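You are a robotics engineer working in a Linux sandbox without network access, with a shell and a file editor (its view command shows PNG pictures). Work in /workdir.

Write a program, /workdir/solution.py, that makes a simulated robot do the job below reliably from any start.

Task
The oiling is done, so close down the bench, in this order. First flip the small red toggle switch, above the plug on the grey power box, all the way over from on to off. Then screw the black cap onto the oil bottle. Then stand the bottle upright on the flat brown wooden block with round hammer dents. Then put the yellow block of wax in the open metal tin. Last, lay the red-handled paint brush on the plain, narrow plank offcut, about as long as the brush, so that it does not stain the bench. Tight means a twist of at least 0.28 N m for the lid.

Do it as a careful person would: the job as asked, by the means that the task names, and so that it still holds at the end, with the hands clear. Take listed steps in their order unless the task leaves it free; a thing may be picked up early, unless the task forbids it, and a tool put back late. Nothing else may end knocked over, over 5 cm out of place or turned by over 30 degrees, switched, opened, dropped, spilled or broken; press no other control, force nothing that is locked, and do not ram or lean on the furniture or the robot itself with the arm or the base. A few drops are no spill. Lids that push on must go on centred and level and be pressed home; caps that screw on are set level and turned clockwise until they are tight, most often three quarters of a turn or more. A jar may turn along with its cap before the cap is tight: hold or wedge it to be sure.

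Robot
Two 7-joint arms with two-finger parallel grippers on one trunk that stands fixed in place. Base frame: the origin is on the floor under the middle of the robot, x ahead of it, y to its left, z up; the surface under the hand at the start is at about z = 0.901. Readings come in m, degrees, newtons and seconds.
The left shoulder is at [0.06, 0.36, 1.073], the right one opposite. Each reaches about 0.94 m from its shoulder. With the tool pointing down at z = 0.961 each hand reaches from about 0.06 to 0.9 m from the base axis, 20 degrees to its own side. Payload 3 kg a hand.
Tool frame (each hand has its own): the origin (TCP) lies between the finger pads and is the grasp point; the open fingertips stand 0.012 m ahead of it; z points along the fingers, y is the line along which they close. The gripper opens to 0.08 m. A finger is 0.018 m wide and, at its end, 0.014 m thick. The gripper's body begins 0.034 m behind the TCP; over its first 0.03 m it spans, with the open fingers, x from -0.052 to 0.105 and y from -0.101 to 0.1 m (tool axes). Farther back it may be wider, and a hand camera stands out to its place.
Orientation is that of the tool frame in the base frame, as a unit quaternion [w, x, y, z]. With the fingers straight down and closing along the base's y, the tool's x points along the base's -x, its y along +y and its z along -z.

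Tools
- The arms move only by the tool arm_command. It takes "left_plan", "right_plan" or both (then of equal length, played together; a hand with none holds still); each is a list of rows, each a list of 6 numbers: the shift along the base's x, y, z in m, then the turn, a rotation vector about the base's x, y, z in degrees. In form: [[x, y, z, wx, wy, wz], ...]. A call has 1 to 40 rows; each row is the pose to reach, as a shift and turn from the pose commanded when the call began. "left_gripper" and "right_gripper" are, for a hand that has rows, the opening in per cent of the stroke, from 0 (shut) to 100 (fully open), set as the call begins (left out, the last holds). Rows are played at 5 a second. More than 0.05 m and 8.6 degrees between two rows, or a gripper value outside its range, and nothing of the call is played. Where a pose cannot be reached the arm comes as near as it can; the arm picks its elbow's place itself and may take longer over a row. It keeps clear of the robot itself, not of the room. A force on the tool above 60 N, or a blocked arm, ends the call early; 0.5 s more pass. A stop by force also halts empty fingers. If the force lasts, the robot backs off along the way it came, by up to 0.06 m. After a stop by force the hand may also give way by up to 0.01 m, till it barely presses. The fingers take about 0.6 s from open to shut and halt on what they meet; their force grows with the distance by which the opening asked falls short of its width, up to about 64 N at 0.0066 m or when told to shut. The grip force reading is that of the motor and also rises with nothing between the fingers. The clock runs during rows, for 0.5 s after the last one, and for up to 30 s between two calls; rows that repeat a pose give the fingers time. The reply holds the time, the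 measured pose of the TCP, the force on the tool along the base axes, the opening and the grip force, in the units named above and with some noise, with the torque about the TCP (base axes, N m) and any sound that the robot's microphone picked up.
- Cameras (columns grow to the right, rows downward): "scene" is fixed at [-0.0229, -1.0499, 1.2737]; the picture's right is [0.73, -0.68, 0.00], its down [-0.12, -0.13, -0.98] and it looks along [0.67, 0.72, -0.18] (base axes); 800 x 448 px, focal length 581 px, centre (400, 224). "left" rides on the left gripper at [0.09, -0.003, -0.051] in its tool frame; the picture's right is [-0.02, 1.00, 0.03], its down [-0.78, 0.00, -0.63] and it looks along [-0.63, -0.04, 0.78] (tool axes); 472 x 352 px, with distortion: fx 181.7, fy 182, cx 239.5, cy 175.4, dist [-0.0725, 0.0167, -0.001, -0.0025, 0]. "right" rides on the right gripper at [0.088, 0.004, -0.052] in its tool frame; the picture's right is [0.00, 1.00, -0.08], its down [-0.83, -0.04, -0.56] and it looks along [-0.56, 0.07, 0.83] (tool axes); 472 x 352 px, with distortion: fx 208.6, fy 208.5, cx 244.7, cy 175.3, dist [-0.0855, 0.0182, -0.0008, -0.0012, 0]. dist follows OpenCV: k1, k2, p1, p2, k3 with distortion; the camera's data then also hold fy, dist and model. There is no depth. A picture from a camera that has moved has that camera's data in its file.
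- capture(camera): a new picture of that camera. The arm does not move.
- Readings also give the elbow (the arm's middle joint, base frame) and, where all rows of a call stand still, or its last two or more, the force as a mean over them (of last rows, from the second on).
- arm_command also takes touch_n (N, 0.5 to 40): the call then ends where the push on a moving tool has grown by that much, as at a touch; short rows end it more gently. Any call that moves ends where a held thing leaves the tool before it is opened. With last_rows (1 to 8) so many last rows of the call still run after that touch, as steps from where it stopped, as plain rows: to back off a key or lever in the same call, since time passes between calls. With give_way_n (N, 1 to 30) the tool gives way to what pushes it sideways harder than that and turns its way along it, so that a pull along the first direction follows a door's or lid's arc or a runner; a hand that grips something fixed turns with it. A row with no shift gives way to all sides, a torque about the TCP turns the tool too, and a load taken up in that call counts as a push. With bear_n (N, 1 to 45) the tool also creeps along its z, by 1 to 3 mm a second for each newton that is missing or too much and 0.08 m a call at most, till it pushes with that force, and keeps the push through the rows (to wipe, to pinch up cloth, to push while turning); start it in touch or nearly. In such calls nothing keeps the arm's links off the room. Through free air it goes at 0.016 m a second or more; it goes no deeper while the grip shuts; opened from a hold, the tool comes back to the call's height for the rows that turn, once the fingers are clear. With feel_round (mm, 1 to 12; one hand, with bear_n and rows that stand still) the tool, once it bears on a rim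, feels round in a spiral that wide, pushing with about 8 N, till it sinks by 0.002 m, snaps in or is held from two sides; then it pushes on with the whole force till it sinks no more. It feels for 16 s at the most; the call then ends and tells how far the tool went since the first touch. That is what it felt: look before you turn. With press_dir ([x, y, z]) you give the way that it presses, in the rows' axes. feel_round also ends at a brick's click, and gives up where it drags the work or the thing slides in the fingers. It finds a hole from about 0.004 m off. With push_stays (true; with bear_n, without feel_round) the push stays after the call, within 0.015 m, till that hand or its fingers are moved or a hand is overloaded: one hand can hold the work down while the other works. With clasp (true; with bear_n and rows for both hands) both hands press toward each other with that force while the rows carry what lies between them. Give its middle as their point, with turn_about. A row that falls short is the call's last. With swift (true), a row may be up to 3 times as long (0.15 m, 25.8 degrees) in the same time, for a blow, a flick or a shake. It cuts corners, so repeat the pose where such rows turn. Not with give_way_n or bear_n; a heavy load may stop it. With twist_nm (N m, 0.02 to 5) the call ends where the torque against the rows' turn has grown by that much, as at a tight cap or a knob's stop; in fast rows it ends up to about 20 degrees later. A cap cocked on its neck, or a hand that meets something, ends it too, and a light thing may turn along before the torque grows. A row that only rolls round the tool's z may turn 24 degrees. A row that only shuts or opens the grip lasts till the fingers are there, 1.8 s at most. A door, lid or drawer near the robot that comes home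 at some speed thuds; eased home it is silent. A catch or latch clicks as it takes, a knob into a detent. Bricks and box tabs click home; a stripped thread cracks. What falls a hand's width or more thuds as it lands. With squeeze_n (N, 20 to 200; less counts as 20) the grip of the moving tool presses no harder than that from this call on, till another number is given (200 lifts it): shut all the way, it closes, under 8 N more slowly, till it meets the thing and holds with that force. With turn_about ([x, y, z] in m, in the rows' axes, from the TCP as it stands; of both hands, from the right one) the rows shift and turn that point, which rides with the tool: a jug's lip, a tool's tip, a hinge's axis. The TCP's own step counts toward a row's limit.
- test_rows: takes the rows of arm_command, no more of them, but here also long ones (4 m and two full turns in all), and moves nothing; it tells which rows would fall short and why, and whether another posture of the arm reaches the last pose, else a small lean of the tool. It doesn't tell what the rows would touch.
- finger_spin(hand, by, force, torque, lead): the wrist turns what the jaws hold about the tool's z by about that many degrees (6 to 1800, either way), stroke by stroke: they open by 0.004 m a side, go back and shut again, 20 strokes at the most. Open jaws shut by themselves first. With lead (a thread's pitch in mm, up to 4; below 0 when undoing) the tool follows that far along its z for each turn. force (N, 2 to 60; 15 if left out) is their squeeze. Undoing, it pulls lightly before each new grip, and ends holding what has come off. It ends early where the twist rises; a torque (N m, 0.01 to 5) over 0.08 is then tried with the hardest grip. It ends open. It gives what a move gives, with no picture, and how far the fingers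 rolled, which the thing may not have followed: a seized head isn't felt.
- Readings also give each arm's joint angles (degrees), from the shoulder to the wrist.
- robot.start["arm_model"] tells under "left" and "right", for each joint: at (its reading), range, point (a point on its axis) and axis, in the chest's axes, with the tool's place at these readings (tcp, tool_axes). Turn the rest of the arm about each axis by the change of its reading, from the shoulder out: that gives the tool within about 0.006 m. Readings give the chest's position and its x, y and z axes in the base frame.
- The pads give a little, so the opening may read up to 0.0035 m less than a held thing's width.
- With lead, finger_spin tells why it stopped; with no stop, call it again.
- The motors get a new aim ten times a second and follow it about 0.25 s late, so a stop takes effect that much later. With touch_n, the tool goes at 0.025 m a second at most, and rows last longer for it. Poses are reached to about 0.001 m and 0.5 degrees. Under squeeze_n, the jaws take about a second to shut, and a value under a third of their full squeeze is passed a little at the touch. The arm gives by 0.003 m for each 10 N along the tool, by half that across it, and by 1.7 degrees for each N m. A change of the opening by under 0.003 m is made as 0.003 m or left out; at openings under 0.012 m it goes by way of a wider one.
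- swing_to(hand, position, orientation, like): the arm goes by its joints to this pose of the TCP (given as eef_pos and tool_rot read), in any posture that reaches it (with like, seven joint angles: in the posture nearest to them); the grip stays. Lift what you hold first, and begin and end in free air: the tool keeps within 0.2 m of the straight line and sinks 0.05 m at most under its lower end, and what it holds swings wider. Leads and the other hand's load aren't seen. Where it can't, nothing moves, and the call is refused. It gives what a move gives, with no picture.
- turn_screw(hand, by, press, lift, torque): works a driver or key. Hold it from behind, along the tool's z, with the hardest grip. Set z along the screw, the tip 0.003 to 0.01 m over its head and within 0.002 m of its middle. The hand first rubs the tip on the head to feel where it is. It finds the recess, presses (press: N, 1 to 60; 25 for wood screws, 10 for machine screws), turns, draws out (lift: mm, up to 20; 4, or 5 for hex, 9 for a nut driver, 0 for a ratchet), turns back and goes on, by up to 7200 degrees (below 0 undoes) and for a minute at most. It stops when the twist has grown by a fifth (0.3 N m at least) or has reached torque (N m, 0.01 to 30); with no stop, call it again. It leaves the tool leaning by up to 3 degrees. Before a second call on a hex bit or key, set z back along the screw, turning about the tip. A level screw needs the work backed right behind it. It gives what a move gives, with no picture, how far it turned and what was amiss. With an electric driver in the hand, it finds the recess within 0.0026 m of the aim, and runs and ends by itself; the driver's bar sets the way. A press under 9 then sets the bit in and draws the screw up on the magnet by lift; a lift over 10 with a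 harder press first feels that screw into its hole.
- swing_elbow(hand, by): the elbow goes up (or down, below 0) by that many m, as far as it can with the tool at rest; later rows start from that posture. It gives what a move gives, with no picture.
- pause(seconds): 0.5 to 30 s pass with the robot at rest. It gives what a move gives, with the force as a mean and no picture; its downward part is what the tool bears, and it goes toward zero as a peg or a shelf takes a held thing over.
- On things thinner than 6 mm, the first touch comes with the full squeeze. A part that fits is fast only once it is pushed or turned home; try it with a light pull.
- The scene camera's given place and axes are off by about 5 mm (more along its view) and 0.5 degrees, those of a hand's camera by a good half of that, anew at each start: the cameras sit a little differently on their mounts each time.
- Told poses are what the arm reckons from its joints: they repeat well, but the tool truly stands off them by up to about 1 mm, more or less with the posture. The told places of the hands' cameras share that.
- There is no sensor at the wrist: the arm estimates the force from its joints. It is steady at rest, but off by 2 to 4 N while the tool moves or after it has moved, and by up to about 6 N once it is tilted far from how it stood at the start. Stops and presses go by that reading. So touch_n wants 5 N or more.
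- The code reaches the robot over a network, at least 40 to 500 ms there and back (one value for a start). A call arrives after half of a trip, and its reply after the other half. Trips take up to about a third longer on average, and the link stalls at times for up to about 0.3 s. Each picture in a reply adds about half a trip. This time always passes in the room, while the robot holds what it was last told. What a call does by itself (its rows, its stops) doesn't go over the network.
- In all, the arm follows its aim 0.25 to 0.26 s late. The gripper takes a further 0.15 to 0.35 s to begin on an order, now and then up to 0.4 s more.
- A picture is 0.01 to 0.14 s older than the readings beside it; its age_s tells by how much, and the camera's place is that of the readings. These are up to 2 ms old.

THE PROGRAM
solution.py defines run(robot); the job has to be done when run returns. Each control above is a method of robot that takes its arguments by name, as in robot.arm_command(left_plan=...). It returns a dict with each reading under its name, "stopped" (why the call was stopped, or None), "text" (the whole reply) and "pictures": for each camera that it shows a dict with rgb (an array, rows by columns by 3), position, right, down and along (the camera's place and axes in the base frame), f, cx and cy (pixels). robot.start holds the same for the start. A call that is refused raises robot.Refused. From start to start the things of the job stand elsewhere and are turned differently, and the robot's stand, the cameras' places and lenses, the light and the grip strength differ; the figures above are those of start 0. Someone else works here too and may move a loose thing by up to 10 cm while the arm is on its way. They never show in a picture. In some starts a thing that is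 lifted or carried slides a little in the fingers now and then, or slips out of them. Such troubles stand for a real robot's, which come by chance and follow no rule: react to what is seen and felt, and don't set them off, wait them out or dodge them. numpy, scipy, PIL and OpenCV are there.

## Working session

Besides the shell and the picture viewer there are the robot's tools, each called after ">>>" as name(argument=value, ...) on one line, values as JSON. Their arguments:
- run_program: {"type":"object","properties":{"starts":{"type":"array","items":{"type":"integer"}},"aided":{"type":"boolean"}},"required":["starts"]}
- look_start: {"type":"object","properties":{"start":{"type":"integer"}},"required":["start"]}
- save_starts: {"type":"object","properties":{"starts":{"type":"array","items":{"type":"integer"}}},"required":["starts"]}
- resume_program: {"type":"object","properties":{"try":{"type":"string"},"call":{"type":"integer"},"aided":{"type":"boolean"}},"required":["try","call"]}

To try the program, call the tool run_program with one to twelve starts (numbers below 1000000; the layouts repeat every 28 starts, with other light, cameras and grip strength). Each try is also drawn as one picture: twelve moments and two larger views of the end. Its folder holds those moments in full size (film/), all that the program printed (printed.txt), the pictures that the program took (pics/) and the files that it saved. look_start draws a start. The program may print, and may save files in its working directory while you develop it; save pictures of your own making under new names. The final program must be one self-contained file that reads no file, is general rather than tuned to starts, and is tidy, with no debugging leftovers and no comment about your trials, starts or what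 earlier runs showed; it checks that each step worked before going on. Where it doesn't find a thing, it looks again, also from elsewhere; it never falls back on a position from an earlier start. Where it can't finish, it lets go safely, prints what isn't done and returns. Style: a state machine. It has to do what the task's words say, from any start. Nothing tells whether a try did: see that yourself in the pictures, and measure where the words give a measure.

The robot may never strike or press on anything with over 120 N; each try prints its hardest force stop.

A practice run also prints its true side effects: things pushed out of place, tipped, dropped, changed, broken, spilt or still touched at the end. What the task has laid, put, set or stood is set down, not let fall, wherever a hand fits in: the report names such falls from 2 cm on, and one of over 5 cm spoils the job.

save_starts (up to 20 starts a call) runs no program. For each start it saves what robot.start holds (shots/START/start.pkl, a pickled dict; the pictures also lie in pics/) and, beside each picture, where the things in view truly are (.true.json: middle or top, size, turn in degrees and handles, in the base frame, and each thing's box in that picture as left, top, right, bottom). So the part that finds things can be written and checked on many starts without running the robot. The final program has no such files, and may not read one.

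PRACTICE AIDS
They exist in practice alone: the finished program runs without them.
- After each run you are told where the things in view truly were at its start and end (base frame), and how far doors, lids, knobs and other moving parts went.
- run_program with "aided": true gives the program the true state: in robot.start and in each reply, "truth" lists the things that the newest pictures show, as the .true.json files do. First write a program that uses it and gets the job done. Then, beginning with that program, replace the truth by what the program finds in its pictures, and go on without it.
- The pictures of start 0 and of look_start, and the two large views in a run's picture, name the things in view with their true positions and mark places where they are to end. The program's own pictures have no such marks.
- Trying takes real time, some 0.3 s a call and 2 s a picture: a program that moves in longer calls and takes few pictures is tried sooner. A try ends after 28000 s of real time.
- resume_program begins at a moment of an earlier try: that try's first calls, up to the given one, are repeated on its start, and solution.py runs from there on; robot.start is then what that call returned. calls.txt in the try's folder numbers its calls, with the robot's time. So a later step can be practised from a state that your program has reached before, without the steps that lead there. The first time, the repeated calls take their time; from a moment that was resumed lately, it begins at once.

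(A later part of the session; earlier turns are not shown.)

```bash
cd /workdir && cat src/40_shapes.py src/50_find.py
```

```text
# ------------------------------------------------------------------------------------ shapes
#
# An outline is an array of samples: point, tangent, the normals of the two faces that meet
# there, and the kind of edge. A shape's origin is the middle of its foot.

STEP, DARK_LINE, SILHOUETTE = 0, 1, 2

CAP_RADIUS, CAP_HEIGHT = 0.016, 0.016
BOTTLE_RADIUS, BOTTLE_HEIGHT, CAPPED_HEIGHT = 0.032, 0.168, 0.173
TIN_RADIUS, TIN_BORE, TIN_HEIGHT, TIN_FLOOR = 0.0425, 0.0405, 0.062, 0.004
WAX_SIZE = np.array([0.065, 0.040, 0.024])
BLOCK_SIZE = np.array([0.161, 0.111, 0.025])
OFFCUT_SIZE = np.array([0.235, 0.068, 0.034])
BRUSH_SIZE = np.array([0.220, 0.051, 0.017])
LEVER_HEIGHT, LEVER_LENGTH, LEVER_THROW = 0.200, 0.030, 25.0


def segment(a, b, faces=(UP, UP), kind=STEP, count=None):
    a, b = np.array(a, float), np.array(b, float)
    count = count or int(np.clip(norm(b - a) / 0.008, 2, 12))
    return np.array([[*(a + t * (b - a)), *unit(b - a), *faces[0], *faces[1], kind]
                     for t in (np.arange(count) + 0.5) / count])


def polyline(corners, face=UP):
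    return np.vstack([segment(a, b, (face, face)) for a, b in zip(corners, corners[1:])])


def circle(radius, z, on_wall=False, kind=STEP, count=32):
    return np.array([[*(radius * towards(a) + z * UP), *towards(a + 90),
                      *np.tile(towards(a) if on_wall else UP, 2), kind]
                     for a in np.arange(count) * 360 / count])


def flanks(radius, low, high, count):
    return np.vstack([segment(radius * towards(a) + low * UP, radius * towards(a) + high * UP,
                              (towards(a - 5), towards(a + 5)), SILHOUETTE, count)
                      for a in range(0, 360, 10)])


def box_outline(size):
    axes, parts = np.eye(3), []
    for (i, j, k), a, b in itertools.product(((0, 1, 2), (1, 2, 0), (2, 0, 1)), (-1, 1), (-1, 1)):
        middle = (a * axes[j] + b * axes[k] + UP) * size / 2
        parts.append(segment(middle - axes[i] * size / 2, middle + axes[i] * size / 2,
                             (a * axes[j], b * axes[k])))
    return np.vstack(parts)


def ring(radius, z):
    return circle(radius, z, count=10)[:, :3]


def lattice(xs, ys, zs):
    return np.array(list(itertools.product(xs, ys, zs)), float)


@dataclass(eq=False)
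class Shape:
    """What a thing looks like and how much room it takes."""
    outline: np.ndarray
    patches: list           # (colour, points that show it); "not ..." for points that don't
    level: float            # height of the part by which it is first spotted
    solids: list            # (x, y, top, half sizes or radii)
    period: float = 0.0     # turn after which it looks the same; 0 if round
    scales: tuple = (1.0,)
    upright: bool = False   # its turn shows in its front only, not from above
    least: float = 0.17     # the lowest score that counts as seen
    tumbled: tuple = ()     # its shapes when it lies on another face


def box_shape(size, colour, **options):
    inside = lattice((-0.3, 0, 0.3), (-0.25, 0.25), (1,)) * size
    return Shape(box_outline(size), [(colour, inside)], size[2],
                 [(0, 0, size[2], size[:2] / 2)], 180, **options)


def cap_shape(foot):
    top = foot + CAP_HEIGHT
    outline = [circle(CAP_RADIUS - 0.0005, top), circle(CAP_RADIUS, foot, on_wall=True),
               flanks(CAP_RADIUS, foot, top, 3)]
    patches = [("grey", ring(0.008, top)), ("dark", ring(0.013, foot + 0.004))]
    if not foot:
        patches.append(("not dark", ring(0.036, CAP_HEIGHT / 2)))
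    return Shape(np.vstack(outline), patches, top, [(0, 0, top, (CAP_RADIUS,))])


def bottle_shape(capped):
    body = [flanks(BOTTLE_RADIUS - 0.0005, 0.01, 0.105, 6), circle(0.031, 0.105, count=16),
            circle(0.0315, 0.033, on_wall=True, count=16)]
    solids = [(0, 0, 0.12, (0.037,)), (0, 0, 0.14, (0.03,)), (0, 0, CAPPED_HEIGHT, (0.018,))]
    if capped:
        cap = cap_shape(CAPPED_HEIGHT - CAP_HEIGHT)
        return Shape(np.vstack([cap.outline, *body]), cap.patches, cap.level, solids)
    collar = circle(0.014, 0.153, kind=DARK_LINE, count=40)
    return Shape(np.vstack([collar, *body]), [("wood", lattice([0], [0], [0.03, 0.06]))], 0.153, solids)


def tin_shape():
    outline = [circle(TIN_RADIUS, TIN_HEIGHT, count=48), circle(TIN_BORE, TIN_HEIGHT, count=24),
               circle(TIN_RADIUS, 0, on_wall=True), flanks(TIN_RADIUS - 0.0005, 0, TIN_HEIGHT, 5)]
    return Shape(np.vstack(outline), [("grey", ring(0.028, TIN_HEIGHT))],
                 TIN_HEIGHT, [(0, 0, TIN_HEIGHT, (TIN_RADIUS, TIN_BORE - 0.0035))])


def brush_shape():
    z = BRUSH_SIZE[2] / 2 + 0.001
    side = [(-0.112, 0.005), (-0.102, 0.0135), (-0.081, 0.015), (-0.038, 0.0095),
            (-0.021, 0.013), (0.014, 0.025), (0.106, 0.025)]
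    corners = [(x, y, z) for x, y in side] + [(x, -y, z) for x, y in side[::-1]]
    outline = [polyline(corners + corners[:1])]
    outline += [segment((x, -0.022, 0.016), (x, 0.022, 0.016)) for x in (0.014, 0.054)]
    handle = lattice((-0.09, -0.07, -0.05, -0.03, -0.01, 0.005), (-0.005, 0.005), [z])
    head = lattice((0.03, 0.07, 0.095), (-0.012, 0.012), [z])
    return Shape(np.vstack(outline), [("red", handle), ("grey", head)], z,
                 [(-0.06, 0, 0.017, (0.05, 0.015)), (0.05, 0, 0.017, (0.06, 0.026))], 360)


def charger_shape():
    rails = polyline([(-0.055, -0.030, 0.054), (0.067, -0.030, 0.054),
                      (0.067, 0.058, 0.054), (-0.055, 0.058, 0.054)])
    top = lattice((-0.04, 0), (-0.055, 0, 0.03), [0.054])
    return Shape(box_outline(np.array([0.146, 0.146, 0.042])),
                 [("green", rails[:, :3]), ("not green", top), ("grey", top)], 0.054,
                 [(-0.003, 0, 0.054, (0.079, 0.076))], 360)


def beam_shape():
    """The end of the timber that lies along the bench, with its mortise; x runs along it."""
    top = 0.12
    end = [(0.3, -0.07, top), (0, -0.07, top), (0, 0.07, top), (0.3, 0.07, top)]
    mortise = [(0.044, -0.019, top), (0.044, 0.019, top), (0.136, 0.019, top), (0.136, -0.019, top)]
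    return Shape(np.vstack([polyline(end), polyline(mortise + mortise[:1])]),
                 [("dark", lattice((0.06, 0.09, 0.12), [0], [top])),
                  ("not dark", lattice((0.02, 0.09, 0.16), (-0.045, 0.045), [top]))], top,
                 [(0.4, 0, top, (0.4, 0.07)), (0.26, 0, 0.195, (0.07, 0.03)),
                  (0.45, 0.13, 0.072, (0.3, 0.07))], 360)


def lever_axis(angle, shares):
    return LEVER_HEIGHT * UP - np.outer(shares, LEVER_LENGTH * rot([0, angle, 0])[:, 0])


def power_box_shape(angle):
    """The box on its post, x pointing into its face, with the lever `angle` above level."""
    front = [-1.0, 0, 0]
    face = [(0, -0.052, 0.09), (0, -0.052, 0.248), (0, 0.052, 0.248), (0, 0.052, 0.09)]
    socket = [(-0.009, -0.042, 0.09), (-0.009, -0.042, 0.155),
              (-0.009, 0.042, 0.155), (-0.009, 0.042, 0.09)]
    lever = box_outline(np.array([LEVER_LENGTH, 0.011, 0.008]))
    lever[:, :3] -= [LEVER_LENGTH / 2, 0, 0.004]
    lever[:, :12] = (lever[:, :12].reshape(-1, 3) @ rot([0, angle, 0]).T).reshape(-1, 12)
    lever[:, 2] += LEVER_HEIGHT
    red = lever_axis(angle, (0.4, 0.6, 0.8))
    beside = lattice([0], (-0.035, 0.035), (0.18, 0.2, 0.225))
    return Shape(np.vstack([polyline(face, front), polyline(socket, front), lever]),
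                 [("red", red), ("not red", beside), ("grey", beside)], red[1, 2],
                 [(0.025, 0, 0.25, (0.025, 0.054)), (0.07, 0, 0.272, (0.025, 0.072)),
                  (0.022, -0.075, 0.23, (0.012, 0.025)), (-0.02, 0, 0.14, (0.02, 0.022)),
                  (-0.005, 0, 0.158, (0.006, 0.044))], 360, upright=True)


SHAPES = {"power box": power_box_shape(LEVER_THROW), "beam": beam_shape(),
          "bottle": bottle_shape(capped=False), "charger": charger_shape(), "tin": tin_shape(),
          "block": box_shape(BLOCK_SIZE, "wood", scales=(0.94, 1.0, 1.06), least=0.3),
          "offcut": box_shape(OFFCUT_SIZE, "wood", scales=(0.94, 1.0, 1.06), least=0.3),
          "wax": box_shape(WAX_SIZE, "yellow", tumbled=(box_shape(WAX_SIZE[[0, 2, 1]], "yellow"),)),
          "cap": cap_shape(0), "brush": brush_shape()}
SWITCHED_OFF = power_box_shape(-LEVER_THROW)
CAPPED_BOTTLE = bottle_shape(capped=True)


# ---------------------------------------------------------------------------- finding things


@dataclass(eq=False)
class Thing:
    """A shape at a place."""
    shape: Shape
    position: np.ndarray
    axes: np.ndarray
    scale: float = 1.0
    score: float = 0.0

    @property
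    def yaw(self):
        return heading(self.axes[:, 0])

    def point(self, local):
        return self.position + self.scale * np.asarray(local) @ self.axes.T

    @property
    def outline(self):
        return self.point(self.shape.outline[:, :3])

    def solids(self):
        yaw = self.yaw if self.shape.period else None
        return [Solid(self.point([x, y, top]), self.scale * np.array(half), yaw, self.scale * top)
                for x, y, top, half in self.shape.solids]

    def twins(self):
        """The thing at each of the turns at which it is the same."""
        return [replace(self, axes=self.axes @ rot(angle * UP))
                for angle in np.arange(0, 360, self.shape.period or 15)]


def in_sight(points, eye, screens):
    """Which of the points no solid hides from the eye."""
    rays = points[:, None] + np.linspace(0.015, 0.24, 16)[:, None] * unit(eye - points)[:, None]
    middle, spread = rays.mean(axis=0), norm(np.ptp(points, axis=0))
    free = np.ones(len(points), bool)
    for solid in screens:
        if solid.distance(middle).min() < spread:
            free &= solid.distance(rays).min(axis=1) > 0
    return free


class Evidence:
    """Rates places close to a guess by how well the shape's edges and colours fit the views."""

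    def __init__(self, guess, views, screens=()):
        self.shape, self.parts, self.screens = guess.shape, [], screens
        outline, glimpses = guess.shape.outline, 0.0
        points, kind = guess.outline, outline[:, 12]
        for view in views:
            eye = unit(view.position - points) @ guess.axes
            first, second = ((eye * outline[:, i:i + 3]).sum(axis=1) for i in (6, 9))
            shown = np.where(kind == SILHOUETTE, first * second < 0, np.maximum(first, second) > 0.12)
            pixels = view.project(points)
            run = view.project(guess.point(outline[:, :3] + 1e-3 * outline[:, 3:6])) - pixels
            seen = shown & view.shows(points)
            seen &= in_sight(points, view.position, screens if seen.any() else ())
            if seen.sum() < max(0.3 * shown.sum(), 6):
                continue
            doubled = -(unit(run[seen]) @ [1, 1j]) ** 2
            wanted = np.column_stack([doubled.real, doubled.imag])
            dark = (kind[seen] == DARK_LINE)[:, None]
            weight = view.focal / norm(view.position - points).mean() / shown.sum()
            self.parts.append((view, outline[seen, :3], np.hstack([wanted * ~dark, wanted * dark]), weight))
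            glimpses += seen.sum() / shown.sum()
        self.support = glimpses / (glimpses + 0.1 * len(views))

    def rate(self, things):
        positions = np.array([thing.position for thing in things])[:, None]
        frames = np.array([thing.scale * thing.axes.T for thing in things])
        edges, total = np.zeros(len(things)), 1e-9
        for view, points, wanted, weight in self.parts:
            field = view.sample(view.field, view.project(positions + points @ frames))
            edges += weight * (field * wanted).sum(axis=(1, 2))
            total += weight * len(points)
        return edges / total

    def colours(self, thing):
        """The geometric mean, over the shape's patches, of the share that has the right colour."""
        shares = []
        for colour, points in self.shape.patches:
            right = total = 1e-9
            for view, *_ in self.parts:
                pixels = view.project(thing.point(points))
                clear = view.sample(view.clear, pixels)
                clear *= in_sight(thing.point(points), view.position, self.screens)
                found = view.sample(view.colours[colour.split()[-1]], pixels)
                right += (clear * (1 - found if colour.startswith("not") else found)).sum()
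                total += clear.sum()
            shares.append(right / total)
        return float(np.prod(shares) ** (1 / len(shares)))


def refine(guess, views, screens=(), step=0.003, shifts=(0, 1), turns=None):
    """Climb to the best fit, shifting along and turning about the thing's own given axes."""
    shape, axes = guess.shape, np.eye(3)
    size = norm(np.ptp(shape.outline[:, :2], axis=0)) / 2
    if turns is None:
        turns = (2,) if shape.period else ()
    evidence, best, edges = Evidence(guess, views, screens), guess, 0.0
    for _ in range(22):
        options = [best]
        for amount in (-step, -step / 3, step / 3, step):
            options += [replace(best, position=best.position + amount * best.axes[:, i]) for i in shifts]
            options += [replace(best, axes=best.axes @ rot(np.degrees(amount / size) * axes[i]))
                        for i in turns]
            if len(shape.scales) > 1:
                options.append(replace(best, scale=np.clip(best.scale + amount / size, 0.89, 1.11)))
        rates = evidence.rate(options)
        best, edges = options[rates.argmax()], rates.max()
        if rates.argmax() == 0:
            step /= 3
            if step < 2e-4:
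                break
    return replace(best, score=edges * evidence.colours(best) * evidence.support)


def candidates(shape, views, grid, foot, count):
    """Rough places where the views, laid on the plane of the shape's level, agree with it."""
    z, margin = foot + shape.level, int(0.32 / grid.cell)
    patches = [patch for patch in shape.patches if patch[0].endswith(shape.patches[0][0])]
    layers, cover = np.zeros(grid.size + (4 + len(patches),), np.float32), 0.15 * len(views)
    for view in views:
        clear = view.clear_from_above(grid, z)[..., None]
        maps = [view.from_above(view.colours[colour.split()[-1]], grid, z) for colour, _ in patches]
        layers += clear * np.dstack([edge_field(view.from_above(view.tone, grid, z)), *maps])
        cover = cover + clear
    layers = [np.pad(cv2.GaussianBlur(layer, (0, 0), 0.6), margin) for layer in cv2.split(layers / cover)]
    outline = shape.outline[(np.abs(shape.outline[:, 2] - shape.level) < 1e-4)
                            & (np.abs(shape.outline[:, 5]) < 0.1)]
    variants = list(itertools.product(np.arange(0, shape.period or 1, 4.0), shape.scales))
    best, which = np.full(grid.size, -9, np.float32), np.zeros(grid.size, int)
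    for index, (yaw, scale) in enumerate(variants):
        turn = rot(yaw * UP)[:2].T
        doubled = -(outline[:, 3:6] @ turn @ [1, 1j]) ** 2 / max(len(outline), 1)
        terms = [(2 * int(row[12]) + i, row[:3], weight) for row, both in zip(outline, doubled)
                 for i, weight in enumerate((both.real, both.imag))]
        terms += [(4 + i, point, (-0.25 if colour.startswith("not") else 0.25) / len(points))
                  for i, (colour, points) in enumerate(patches) for point in points]
        total = np.zeros(grid.size, np.float32)
        for layer, point, weight in terms:
            x, y = margin + np.rint(scale * point @ turn / grid.cell).astype(int)
            cv2.scaleAdd(layers[layer][y:y + len(total), x:x + len(total)], weight, total, total)
        which[total > best] = index
        best = np.maximum(best, total)
    found = []
    for _ in range(count):
        _, _, _, (x, y) = cv2.minMaxLoc(best)
        yaw, scale = variants[which[y, x]]
        found.append(Thing(shape, grid.point([x, y], foot), rot(yaw * UP), scale))
        cv2.circle(best, (x, y), int(0.012 / grid.cell), -9, -1)
    return found


def upright_candidates(shape, views, grid, foot, count):
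    """Rough places from small spots of the shape's colour, each turned to where it fits best."""
    colour, local = shape.patches[0][0], shape.patches[0][1].mean(axis=0)
    spots, found = [], []
    for view in views:
        tint = view.colours[colour] * view.clear
        plain = cv2.blur(np.maximum(view.colours["grey"], view.colours["dark"]), (21, 21))
        _, _, sizes, pixels = cv2.connectedComponentsWithStats((tint > 0.4).astype(np.uint8))
        merits = view.sample((tint - cv2.blur(tint, (21, 21))) * plain, pixels)
        spots += [(merit, spot) for merit, spot, area in
                  zip(merits, view.on_plane(pixels, foot + shape.level), sizes[:, cv2.CC_STAT_AREA])
                  if 3 < area < 600 and norm(spot[:2] - grid.centre[:2]) < grid.reach]
    for _, spot in sorted(spots, key=lambda entry: -entry[0])[:3 * count]:
        turns = [rot((heading(spot) + angle) * UP) for angle in range(-60, 61, 4)]
        options = [Thing(shape, spot - axes @ local, axes) for axes in turns]
        found.append(options[Evidence(options[len(options) // 2], views).rate(options).argmax()])
    return found


def search(shape, views, centre, reach, screens=()):
    """The best fits of a shape that stands on the level plane around a centre."""
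    grid = Grid(centre, reach, 0.003 if reach > 0.25 else 0.002)
    guesses = (upright_candidates if shape.upright else candidates)(shape, views, grid, centre[2], 6)
    return [refine(guess, views, screens) for guess in guesses]
```

```bash
cd /workdir && cat dev/trace.py dev/kin.py dev/lg.sh dev/sub.py dev/replay.py dev/rundata.py; ls dev tmp runs | head -150
```

```text
# ======== dev tracing (not part of the final file)
import pickle as _pickle, sys as _sys, time as _time, traceback as _tb, builtins as _b
_plain_run = run; np.set_printoptions(suppress=True)
class _Proxy:
    def __init__(s, robot):
        s._r = robot; s.start = robot.start; s.Refused = robot.Refused; s.n = 0; s.rd = dict(robot.start); s.T = {}; s.pics = []
    def __getattr__(s, name):
        f = getattr(s._r, name)
        def call(**a):
            fr = _sys._getframe(1); st = []
            while fr:
                if fr.f_code.co_name not in ('call','command','play','run','<module>','<listcomp>','w','_w','_dropping','try_travel') and fr.f_globals is globals(): st.append(fr.f_code.co_name)
                fr = fr.f_back
            try: r = f(**a)
            except s.Refused as e: print('refused', name, '<'.join(st[:3]), str(e)[:150]); raise
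            s.n += 1
            for t in r.get('truth', []):
                o = s.T.get(t['name'])
                if t['name'] not in ('wood chip','oak peg'): s.T[t['name']] = t
            if name == 'capture':
                p = dict(r['pictures'][a['camera']]); p.update(cam=a['camera'], tag='survey' if 'survey' in st else '<'.join(st), truth=dict(s.T), n=s.n, readings={k: v for k, v in s.rd.items() if k not in ('pictures','truth','text')}); s.pics.append(p)
                if 'sweep' not in st: _log('%d snap#%d %s %s' % (s.n, len(s.pics)-1, a['camera'][0], '<'.join(st[1:])))
                return r
            s.rd.update(r)
            if getattr(s, 'job', None) and s.job.bench.height:
                B = s.job.bench
                for H in B.hands:
                    if H.side+'_plan' in a or a.get('hand') == H.side:
                        gap = H.arm_clearance(np.array(s.rd[H.side+'_joint angles']), B.solids() + B.clutter)[0]
                        if gap < 0.02: print('arm gap %.3f call %d %s' % (gap, s.n, '<'.join(st[:3])))
            if r['stopped'] and ('blocked' in r['stopped'] or 'its limit' in r['stopped']): print('call %d %s: %s' % (s.n, '<'.join(st[:3]), r['stopped'][:150]))
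            if 'sweep' in st and not r['stopped']: return r
            for h in ('left','right'):
                if h+'_plan' in a or a.get('hand') == h or name == 'pause':
                    o = {k: round(v, 2) if isinstance(v, float) else v for k, v in a.items() if not k.endswith('_plan') and k not in ('position','orientation','like','hand','seconds')}
                    g = s.rd; F = lambda v, d: ','.join('%.*f' % (d, x) for x in v)
                    _log('%d t%.0f %s %s n%d p%s o%.1f F%s Mz%.2f q%s %s %s %s' % (s.n, g['t'], h[0], '<'.join(st[:3]), len(a.get(h+'_plan', [])), F(np.array(g[h+'_eef_pos'])*1e3, 1), 1e3*g[h+'_opening'], F(g[h+'_ft_force'], 0), g[h+'_moment'][2], F(g[h+'_joint angles'], 0) if 'go' in st or 'swing' in st else '', str(o)[1:-1].replace("'", '').replace(h+'_', ''), 'STOP '+r['stopped'].split('): ')[-1][:48] if r['stopped'] else '', 'HEARD %s' % r['heard'] if r.get('heard') else ''))
            return r
        return call
def _log(*a): _b.print(*a, file=_logf); _logf.flush()
def print(*a): _b.print(*a); _log('##', *a)
_TN = {'cap':'lid','bottle':'linseed oil bottle','tin':'open tin','brush':'paint brush','wax':'beeswax block','block':'striking block','offcut':'wood offcut'}
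def _d(t): return '%s yaw%.0f s%.2f' % (np.round(t.position*1e3, 1), t.yaw, t.score)
def _after(cls, name, g):
    f = getattr(cls, name); static = isinstance(cls.__dict__[name], staticmethod)
    def _w(*a, **k):
        r = f(*a, **k); g(r, *a); return r
    setattr(cls, name, staticmethod(_w) if static else _w)
def run(robot):
    global _logf, _P
    _logf = open('log.txt', 'w'); _P = P = _Proxy(robot); keep = []
    tru = lambda n: (lambda t: ' true %s yaw%s' % (np.round(np.array(t['centre'])*1e3, 1), t.get('yaw')) if t else '')(P.T.get(_TN.get(n)))
    def state(b): keep.append(dict(pic=len(P.pics)-1, height=b.height, mounts={h.side: h.mount.copy() for h in b.hands}, things={n: (t.position, t.axes, t.scale) for n, t in b.things.items()}, held={h.load.name: (h.held.position, h.held.axes) for h in b.hands if h.load}))
    _after(Bench, 'locate', lambda r, b, n, *a: (state(b), _log('   locate', n, r, _d(b.things[n]), tru(n))))
    _after(Bench, 'survey', lambda r, b, *a: (state(b), _log('   survey z %.4f' % b.height, '; '.join(n+' '+_d(t) for n, t in b.things.items()))))
    def yel(r, b, views):
        if 'wax' in b.handled and 'tin' in b.things:
            mouth = b.things['tin'].point(np.vstack([ring(r, TIN_HEIGHT) for r in (0.012, 0.022, 0.03)]))
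            _log('   yellow', r, np.round([np.mean(v.sample(v.colours['yellow']*v.clear, v.project(mouth))) for v in views], 2))
    _after(Bench, 'wax_in_tin', yel); _after(Hand, 'go', lambda r, h, way, *a: r or print('fell short', h.side, len(way), np.round(way[-1][1][-1][0]-h.pose[0], 3), h.joints))
    _after(Handling, 'follow_slide', lambda r, *a: _log('   grasp', np.round(a[-2].load.grasp.position*1e3, 1), np.round(rotvec(a[-2].load.grasp.axes @ FINGERS_DOWN), 1), 'held', _d(a[-2].held), tru(a[-2].load.name)))
    _tw = Job.twist_home
    def _w(s, hand):
        r0, out, tn = hand.other.pose[1], [], hand.turn
        def w(*a, **k):
            r = tn(*a, **k); out.append(round(float(-rotvec(hand.other.pose[1] @ r0.T)[2] / 1.7), 2)); return r
        hand.turn = w
        try: _tw(s, hand)
        finally: del hand.turn; print('twist n%d max %.2f end %.2f' % (len(out), max(out), out[-1])); _log('   twists', out)
    Job.twist_home = _w
    global refine
    _rf = refine
    def refine(g, *a, **k):
        r = _rf(g, *a, **k); who = _sys._getframe(1).f_code.co_name
        if who not in ('<genexpr>', 'search', 'locate'): _log('   refine', who, _d(r))
        return r
    try: P.job = Job(P); P.job.run()
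    except Exception: print(_tb.format_exc())
    _log('END', [(n, P.T[n]['tilt'], P.T[n]['foot_top_z']) for n in ('beeswax block', 'open tin', 'lid', 'linseed oil bottle') if n in P.T])
    _log('cpu %.0f' % _time.process_time())
    for p in P.pics: p['rgb'] = cv2.imencode('.png', np.asarray(p['rgb']))[1]
    _pickle.dump(P.pics, open('pics.pkl', 'wb')); _pickle.dump(keep, open('states.pkl', 'wb'))
# kinematic dry run of the whole state machine on saved starts: python dev/kin.py START[:noise seed]...
exec(open('/workdir/dev/layouts.py').read())
from multiprocessing import Pool
import builtins
V,T,z,m,mid=load(1); CY=true_thing('charger',T,z).yaw-true_thing('power box',T,z).yaw; del V
OUT=[]
def print(*a): OUT.append(' '.join(map(str,a)))
class Kin:
    class Refused(Exception): pass
    def __init__(s,st): s.start=st; s.n=0; s.gap=1
    def put(s,h,q):
        p,R,*_=h.model.forward(q)
        if s.job.bench.height:
            g=h.arm_clearance(q,s.job.bench.solids()+s.job.bench.clutter)[0]
            if g<s.gap: s.gap,s.where=g,(s.job.todo or [State.END])[0].name
        return {h.side+'_eef_pos':p[0],h.side+'_tool_rot':Rotation.from_matrix(R[0]).as_quat(scalar_first=True),h.side+'_joint angles':q,'stopped':None}
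    def arm_command(s,**a):
        out={}; s.n+=1
        for h in s.job.hands:
            if h.side+'_plan' in a:
                (p,R),q=h.pose,h.joints
                for r in a[h.side+'_plan']: q=h.model.inverse(p+r[:3],rot(r[3:])@R,q,25)[0][0]
                out.update(s.put(h,q))
                if h.side+'_gripper' in a:
                    o=a[h.side+'_gripper']*0.0008
                    if 'squeeze_n' in a:
                        f=sys._getframe(4); o=f.f_locals['grasp'].width if f.f_code.co_name=='seize' else 0.063 if f.f_code.co_name=='tighten_cap' else 0.031
                    out[h.side+'_opening']=o
        return out
    def swing_to(s,hand,position,orientation,like):
        h=s.job.hands[hand=='right']; return s.put(h,h.model.inverse(np.array(position),Rotation.from_quat(orientation,scalar_first=True).as_matrix(),like,40)[0][0])
    def swing_elbow(s,hand,by):
        h=s.job.hands[hand=='right']; i,P=h.model.postures([h.pose]); P=[p for p in P if abs(p[6]-h.joints[6])<60 and h.model.forward(p)[2][0,3,2]>h.model.forward(h.joints)[2][0,3,2]]
        return s.put(h,P[0]) if P else {}
class NoView:
    def hide(s,t): pass
Bench.snap=lambda s,h: NoView(); Bench.locate=lambda *a: True; Handling.follow_slide=staticmethod(lambda *a: None); Job.cap_is_upside_down=lambda *a: False
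def refine(t,*a,**k): return replace(t,score=t.position[2]+(t.shape is SWITCHED_OFF))
def _feel(s,position,beyond=0.0): s.move(position-min(beyond,0.004)*UP,step=0.01); return beyond>0
Hand.feel=_feel
def _tw(s,h):
    if h.room_to_turn(True)<70: s.regrip(h,STROKE)
    h.turn(RNG.uniform(0,min(60,h.room_to_turn(True))))
Job.twist_home=_tw
def _survey(s,shapes):
    s.sweep(SURVEYS[0]); s.height=s.robot.z
    for n in shapes: s.things.setdefault(n,s.robot.th[n])
Bench.survey=_survey
def _arr(s,e): return norm((s.bench.things[e.thing].position-s.bench.things[e.goal].position)[:2])<0.04
Job.has_arrived=_arr
def note(cls,name):
    f=getattr(cls,name)
    def w(*a,**k): print('['+name+']'); return f(*a,**k)
    setattr(cls,name,w)
note(Handling,'put_back'); note(Handling,'drag_free')
_sd=Handling.set_down
def _set(s,e):
    if e.grasps is slanting_grasps: print('[detour %s]'%e.thing)
    _sd(s,e)
Handling.set_down=_set
_hi=Handling.home_in
def _home(s,n,plan):
    r=_hi(s,n,plan)
    if n=='power box' and r.opening: print('[open finger]')
    if r.cost>4.5: print('[%s cost %.1f]'%(n,r.cost))
    return r
Handling.home_in=_home
SEEN={}
for d in glob.glob('/workdir/runs/0[12][0-9]_*/states.pkl')+glob.glob('/workdir/runs/038_*/states.pkl'):
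    k=pickle.load(open(d,'rb'))
    if k and 'power box' in k[0]['things'] and int(re.search(r'runs/(\d+)',d).group(1)) not in range(21,38):
        b=k[0]['things']['power box']
        for n,t in k[0]['things'].items(): SEEN.setdefault((int(re.search(r'start(\d+)',d).group(1))%28,n),[]).append(((t[0]-b[0])@b[1],b[1].T@t[1],t[2]))
def f(arg):
    global RNG
    s,*seed=map(int,arg.split(':')); OUT.clear(); t=time.time(); RNG=np.random.default_rng([s,*seed])
    try:
        st,th,z=layout(s); b=th['power box']; th['charger']=Thing(SHAPES['charger'],b.point([-0.208,0.080,0]),b.axes@rot(CY*UP))
        for n in set(SHAPES)-set(th):
            L=SEEN.get((s%28,n))
            if L and n=='cap': L=[l for l in L if norm((b.point(l[0])-th['bottle'].position)[:2])>0.058]
            if L: p,R,sc=L[RNG.integers(len(L))]; th[n]=Thing(SHAPES[n],at_height(b.point(p),z),b.axes@R,sc)
        if set(SHAPES)-set(th): return '%s L%d skipped, no truth of %s'%(arg,s%28,set(SHAPES)-set(th))
        if seed:
            n=RNG.choice(['cap','bottle','wax','brush','tin','block','offcut']); o=th[n]; others=[x for k,v in th.items() if k!=n for x in v.solids()]
            for _ in range(200):
                c=replace(o,position=o.position+RNG.uniform(0.04,0.1)*towards(RNG.uniform(0,360)))
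                if min(x.distance(c.outline).min() for x in others)>0.01: th[n]=c; print('moved',n,np.round((c.position-o.position)[:2]*100)); break
        rb=Kin(st); rb.th,rb.z=th,z; rb.job=Job(rb); rb.job.run()
        if rb.gap<0.02: print('gap %.3f %s'%(rb.gap,rb.where))
    except Exception as e:
        import traceback; print(traceback.format_exc()[-300:])
    return '%s L%d %s'%(arg,s%28,' '.join(o for i,o in enumerate(OUT) if o not in OUT[:i] and o!='All done.')[:260])
if sys.argv[0].endswith('kin.py'):
    for o in Pool(2).imap(f,sys.argv[1:]): builtins.print(o,flush=True)
#!/bin/bash
# usage: dev/lg.sh RUN from to  (line numbers) or dev/lg.sh RUN pattern before after
f=$(ls -d /workdir/runs/$1)/log.txt
if [[ $2 =~ ^[0-9]+$ ]]; then sed -n "$2,$3p" $f; else grep -m${5:-1} -B${3:-6} -A${4:-0} -- "$2" $f; fi | sed 's/STOP the force.*/STOP/; s/STOP the torque.*/STOPT/; s/touch_n: 7.0//; s/  */ /g; s/gripper: [0-9.]*//; s/<travel<home_in//; s/inspect<home_in<//' | cut -c1-170
def sub(f,a,b,n=1):
    s=open(f).read(); assert s.count(a)>=1,(f,a); open(f,'w').write(s.replace(a,b) if n==0 else s.replace(a,b,n))
def between(f,a,b,new):
    s=open(f).read(); i=s.index(a); j=s.index(b,i+1) if b else len(s); open(f,'w').write(s[:i]+new+s[j:])
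exec(open('/workdir/dev/rundata.py').read())
class FakeRobot:
    def __init__(s,st): s.start=st
def replay(run,i):
    """bench, handling as they were after picture i"""
    V,K,m=load_run(run); d=glob.glob('/workdir/runs/'+run)[0]; P=pickle.load(open(d+'/pics.pkl','rb'))
    st=dict(P[0]['readings']); st['pictures']={p['cam']:p for p in P[:2]}
    rb=FakeRobot(st); rd=dict(P[i]['readings']); H=[Hand(rb,rd,x) for x in('left','right')]; H[0].other,H[1].other=H[1],H[0]
    B=Bench(rb,H); k=[k for k in K if k['pic']<=i][-1]; B.height=k['height']
    sh=lambda n: CAPPED_BOTTLE if n=='bottle' and 'cap' not in k['things'] else SHAPES[n]
    B.things={n:Thing(sh(n),*t) for n,t in k['things'].items()}
    for n,t in k['held'].items():
        h=H[P[i]['cam']=='right']; h.load=Load(n,B.things[n],Grasp(0,0,h.opening).between(Thing(sh(n),*t),h.pose))
    return B,Handling(B),V
import re
def before(run,pat):
    """state at the last picture before a log pattern, with the joints and pose of the last move"""
    L=open('/workdir/runs/'+run+'/log.txt').read(); L=L[:L.index(pat)]; i=int(re.findall(r'snap#(\d+)',L)[-1])
    B,W,V=replay(run,i); return B,W,V,B.hands[V[i].cam=='right'],i
def desc(axes): return '%4d/%3d'%(heading(np.cross(axes[:,1],UP)),np.degrees(np.arcsin(-axes[2,0])))
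exec(open('/workdir/dev/crop.py').read())
def load_run(d):
    d=glob.glob('/workdir/runs/'+d)[0] if not d.startswith('/') else d
    P=pickle.load(open(d+'/pics.pkl','rb')); K=pickle.load(open(d+'/states.pkl','rb'))
    for p in P: p['rgb']=cv2.imdecode(p['rgb'],1)
    st=dict(P[0]['readings']); st['pictures']={p['cam']:p for p in P[:2]}
    M={h:ArmModel(st,h) for h in('left','right')}; mounts={h:K[-1]['mounts'][h].copy() if K else np.zeros(6) for h in M}
    V=[]
    for p in P:
        r=p['readings']; C=[M[h].hull(np.array(r[h+'_joint angles']),np.vstack([M[h].body,M[h].finger_spheres(r[h+'_opening'])])) for h in M]
        v=View(p,mounts[p['cam']],np.vstack([c[0][0] for c in C]),np.concatenate([c[1] for c in C])); v.tag=p['tag']; v.truth=p['truth']; v.cam=p['cam']; v.readings=r; V.append(v)
        v.pose=np.array(r[v.cam+'_eef_pos']),Rotation.from_quat(r[v.cam+'_tool_rot'],scalar_first=True).as_matrix()
    return V,K,mounts
def bgr(v): return cv2.cvtColor(v.rgb.clip(0,255).astype(np.uint8),cv2.COLOR_RGB2BGR)
def overlay(v,things,k=2,gamma=1):
    im=cv2.resize(bgr(v),None,fx=k,fy=k,interpolation=cv2.INTER_CUBIC); im=(255*(im/255.)**gamma).astype(np.uint8)
    for t in things:
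        for view,points,*_ in Evidence(t,[v]).parts:
            for q in (v.project(t.point(points))+0.5)*k: cv2.circle(im,(int(q[0]),int(q[1])),1,(0,255,0),-1)
    return im
if sys.argv[0].endswith('rundata.py'):
    ims=[];L=[]
    for a in sys.argv[1:]:
        d,ii=a.split(':'); V,K,m=load_run(d)
        for i in map(int,ii.split(',')):
            i%=len(V); k=[k for k in K if k['pic']<=i][-1] if K and K[0]['pic']<=i else None; T=[]
            if k:
                sh=lambda n: CAPPED_BOTTLE if n=='bottle' and 'cap' not in k['things'] else SHAPES[n]
                T=[Thing(sh(n),*t) for n,t in {**k['things'],**k['held']}.items() if n not in('beam','charger')]
            ims.append(overlay(V[i],T)); L.append(a.split(':')[0]+' #%d'%i)
    c=2 if len(ims)<=4 else 3 if len(ims)<=9 else 4
    mont(ims,c,'/workdir/tmp/a.png',1.75/c,L)
dev:
__pycache__
b.sh
base.py
collect.py
crop.py
data.py
e_thread.py
gh.py
kin.py
layouts.py
lg.sh
mont.py
moves.py
rel.py
replay.py
rundata.py
show.py
show2.py
slides.py
sub.py
swivel.py
t_bias.py
t_cal.py
t_cap.py
t_close.py
t_col.py
t_fing.py
t_lift.py
t_pad.py
t_plan.py
t_survey.py
t_switch.py
taps.py
trace.py
v.py
x_drop.py
x_flip.py
x_move.py
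x_switch.py
x_undo.py

runs:
003_start0
004_start0
005_start0
006_start0
007_start0
008_start1
008_start2
009_start11
009_start13
009_start15
009_start19
009_start21
009_start22
009_start25
009_start3
009_start4
009_start5
009_start6
009_start9
010_start0
010_start13
011_start13
012_start0
013_start0
014_start1
014_start10
014_start11
014_start12
014_start2
014_start3
014_start4
014_start5
014_start6
014_start7
014_start8
014_start9
015_start10
015_start11
015_start13
015_start14
015_start15
015_start16
015_start2
015_start21
015_start23
015_start26
015_start4
015_start8
016_start11
016_start13
016_start14
016_start2
016_start21
016_start23
016_start4
016_start8
017_start13
017_start2
017_start23
017_start8
018_start17
018_start18
018_start19
018_start2
018_start20
018_start22
018_start24
018_start25
018_start27
018_start36
018_start4
018_start49
019_start28
019_start29
019_start31
019_start33
019_start34
019_start35
019_start37
019_start45
019_start46
019_start52
019_start64
019_start77
020_start100
020_start101
020_start102
020_start103
020_start104
020_start105
020_start106
020_start107
020_start108
020_start109
020_start110
020_start111
021_start0
021_start1
021_start2
021_start3
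021_start5
021_start6
021_start7
021_start9
022_start1
022_start2
022_start21
```

```bash
cd /workdir && cp -r src src_051 && cat tmp/xw.py; echo ------; cat tmp/xh.py; echo -----; dev/lg.sh 051_start130 'let_go<set_down' 3 8 2 | tail -22
```

```text
import numpy as np, cv2
def tools(robot):
    n=[0]
    def show(tag):
        r=robot.capture(camera='right'); n[0]+=1
        cv2.imwrite('x%02d.png'%n[0], cv2.cvtColor(np.asarray(r['pictures']['right']['rgb']),cv2.COLOR_RGB2BGR))
        for t in r['truth']:
            if t['name'] in('beeswax block',): print('   ', n[0], [v for k,v in t.items() if k in('centre','tilt','yaw')])
    def cmd(tag,rows=[[0]*6],o=None,h='right',**k):
        if o is not None: k[h+'_gripper']=100*o/0.08
        r=robot.arm_command(**{h+'_plan':rows},**k); print(tag,r['right_eef_pos'],r['right_opening'],r['right_gripper_force'],r['right_ft_force'],r['left_ft_force'],r['stopped'],r.get('heard'),end=''); show(tag)
    show('start')
    return cmd
------
import numpy as np, cv2
def tools(robot):
    n=[0]
    def show(tag):
        r=robot.capture(camera='right'); n[0]+=1
        cv2.imwrite('x%02d.png'%n[0], cv2.cvtColor(np.asarray(r['pictures']['right']['rgb']),cv2.COLOR_RGB2BGR))
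        for t in r['truth']:
            if t['name'] in('lid',): print('   ', n[0], [v for k,v in t.items() if k in('centre','tilt','yaw')])
    def cmd(tag,rows=[[0]*6],o=None,h='right',**k):
        if o is not None: k[h+'_gripper']=100*o/0.08
        r=robot.arm_command(**{h+'_plan':rows},**k); print(tag,r['right_eef_pos'],r['right_opening'],r['right_gripper_force'],r['right_ft_force'],r['left_ft_force'],r['stopped'],r.get('heard'),end=''); show(tag)
    show('start')
    return cmd
-----
82 t162 r grip<let_go<set_down n1 p628.9,-159.3,1089.4 o44.3 F-2,0,-1 Mz0.31 q  
83 t164 r sinks_past_cap<<genexpr><let_go n9 p629.2,-159.0,1081.6 o44.3 F-1,1,-3 Mz0.03 q 
84 t165 r sinks_past_cap<<genexpr><let_go n1 p629.2,-159.2,1089.4 o44.3 F-1,0,-0 Mz0.13 q 
85 t167 r move<shift<let_go n3 p628.9,-159.6,1119.6 o44.3 F1,0,-1 Mz-0.09 q 
86 t168 r move<rise<deliver n2 p628.8,-158.9,1169.3 o44.3 F-2,0,-3 Mz-0.08 q 
87 snap#20 r inspect<deliver<stand_bottle
 locate bottle True [ 630.5 -160.5 918. ] yaw-0 s0.48 
88 t173 r go n9 p528.1,-444.0,991.9 o62.3 F-1,0,-1 Mz0.14 q-32,-7,21,138,4,48,-78  
89 snap#21 r seize<pick_up<deliver<stow_wax
--
101 t198 r go n3 p802.1,-379.4,1042.1 o39.2 F-4,1,-3 Mz0.00 q-33,29,30,113,-20,-13,-181 
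102 t199 r go n0 p802.4,-379.6,1041.6 o39.2 F-4,3,-2 Mz-0.19 q-32,29,30,113,-19,-13,-181 by: 0.3 
103 t204 r feel<set_down<deliver n11 p789.8,-380.7,971.9 o39.2 F-5,1,-2 Mz-0.03 q 
104 t205 r grip<let_go<set_down n1 p790.0,-380.6,971.7 o44.3 F-5,1,-2 Mz-0.01 q  
105 t207 r move<shift<let_go n5 p801.5,-378.2,1041.3 o44.3 F-4,1,-1 Mz-0.04 q 
106 t208 r move<rise<deliver n2 p801.5,-378.5,1091.2 o44.3 F-5,1,-3 Mz-0.04 q 
107 snap#25 r inspect<deliver<stow_wax
 yellow True [0.52]
 locate wax True [ 797.6 -379.1 898.1] yaw0 s0.00 
108 t214 r go n21 p637.6,-490.8,1016.6 o44.3 F-0,1,-1 Mz0.00 q40,40,-65,94,25,87,-61  
109 t218 r go n10 p560.6,-544.2,982.4 o44.3 F-2,0,0 Mz0.02 q60,36,-89,127,54,63,-14  
110 t220 r go n0 p560.4,-544.1,982.0 o44.3 F-1,-0,-1 Mz0.08 q51,9,-74,130,25,47,5 by: 0.3 
```

```bash
cd /workdir && grep -n 'seize\|sight_neck\|stroke\|regrip\|lift_by\|tap_onto\|##' runs/051_start131/log.txt | sed 's/  */ /g' | cut -c1-190 | head -50
```

```text
22:33 snap#14 r inspect<home_in<seize<pick_up<seat_cap
25:35 t66 r feel<seize<pick_up n11 p474.8,-380.5,918.1 o54.0 F-4,0,-0 Mz0.06 q touch_n: 7.0 
26:36 t68 r grip<seize<pick_up n1 p475.1,-380.7,917.8 o30.6 F-4,0,1 Mz-0.16 q squeeze_n: 40, gripper: 0.0 
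27:37 t69 r move<seize<pick_up n4 p474.5,-380.6,988.8 o30.6 F-2,-1,-2 Mz-0.16 q 
34:42 t76 r turn<sight_neck<seat_cap n9 p549.1,-228.6,1116.4 o30.2 F-1,0,0 Mz-0.05 q 
35:43 snap#17 r sight_neck<seat_cap
37: refine sight_neck [ 549.3 -228.9 1104. ] yaw124 s0.29
38:44 t78 r tap_onto_neck<seat_cap n2 p547.9,-228.3,1091.2 o30.2 F-4,0,0 Mz-0.07 q 
39:45 t79 r feel<tap_onto_neck<seat_cap n7 p547.5,-227.5,1085.8 o30.2 F-1,-0,-0 Mz-0.01 q touch_n: 7.0 STOP the force on the tool changed by as much as was 
40:46 t80 r tap_onto_neck<seat_cap n2 p548.5,-228.6,1091.6 o30.2 F-2,-0,-0 Mz-0.18 q 
41:47 t83 r feel<tap_onto_neck<seat_cap n7 p548.8,-228.3,1076.8 o30.2 F-4,-0,-1 Mz0.03 q touch_n: 7.0 STOP the force on the tool changed by as much as was 
43:49 t88 r stroke<seat_cap n16 p548.9,-228.0,1075.6 o30.2 F-1,-2,-0 Mz-0.24 q 
44:50 t89 r grip<regrip<stroke n1 p548.8,-227.9,1075.6 o44.3 F-1,-0,-0 Mz-0.26 q gripper: 55.0 
45:51 t91 r turn<regrip<stroke n5 p548.5,-227.4,1075.6 o44.3 F-3,0,1 Mz-0.21 q 
46:52 t93 r grip<regrip<stroke n1 p548.8,-228.0,1075.4 o30.2 F-4,-0,0 Mz-0.19 q squeeze_n: 200, gripper: 0.0 
47:53 t98 r stroke<seat_cap n16 p549.2,-229.0,1075.5 o30.2 F-1,-0,1 Mz-0.07 q 
48:54 t99 r grip<regrip<stroke n1 p548.6,-228.2,1075.3 o44.3 F-0,-2,2 Mz-0.12 q gripper: 55.0 
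49:55 t101 r turn<regrip<stroke n5 p548.6,-228.3,1074.9 o44.3 F-1,-0,-1 Mz-0.05 q 
50:56 t102 r grip<regrip<stroke n1 p548.7,-228.3,1074.9 o28.4 F-1,-0,-0 Mz-0.05 q squeeze_n: 200, gripper: 0.0 
51:57 t106 r stroke<seat_cap n16 p548.4,-228.1,1074.2 o28.4 F-3,2,-1 Mz-0.14 q 
52:58 t108 r grip<regrip<stroke n1 p548.4,-228.1,1074.2 o44.3 F-1,2,-0 Mz-0.12 q gripper: 55.0 
53:59 t110 r turn<regrip<stroke n5 p548.3,-227.7,1073.8 o44.3 F-2,1,-1 Mz-0.23 q 
54:60 t111 r grip<regrip<stroke n1 p548.2,-228.1,1073.7 o0.0 F-2,1,-2 Mz-0.25 q squeeze_n: 200, gripper: 0.0 
55:## SEAT_CAP: the cap slipped out of the fingers
59:## SURVEY: not found: cap
64:## SURVEY: not found: bottle, cap
70:## SURVEY: not found: cap
75:## SURVEY: not found: bottle, cap
81:## SURVEY: not found: bottle, cap
84:## Not done: put the cap on the bottle; screw the cap tight; stand the bottle on the block; put the wax in the tin; lay the brush on the offcut
```

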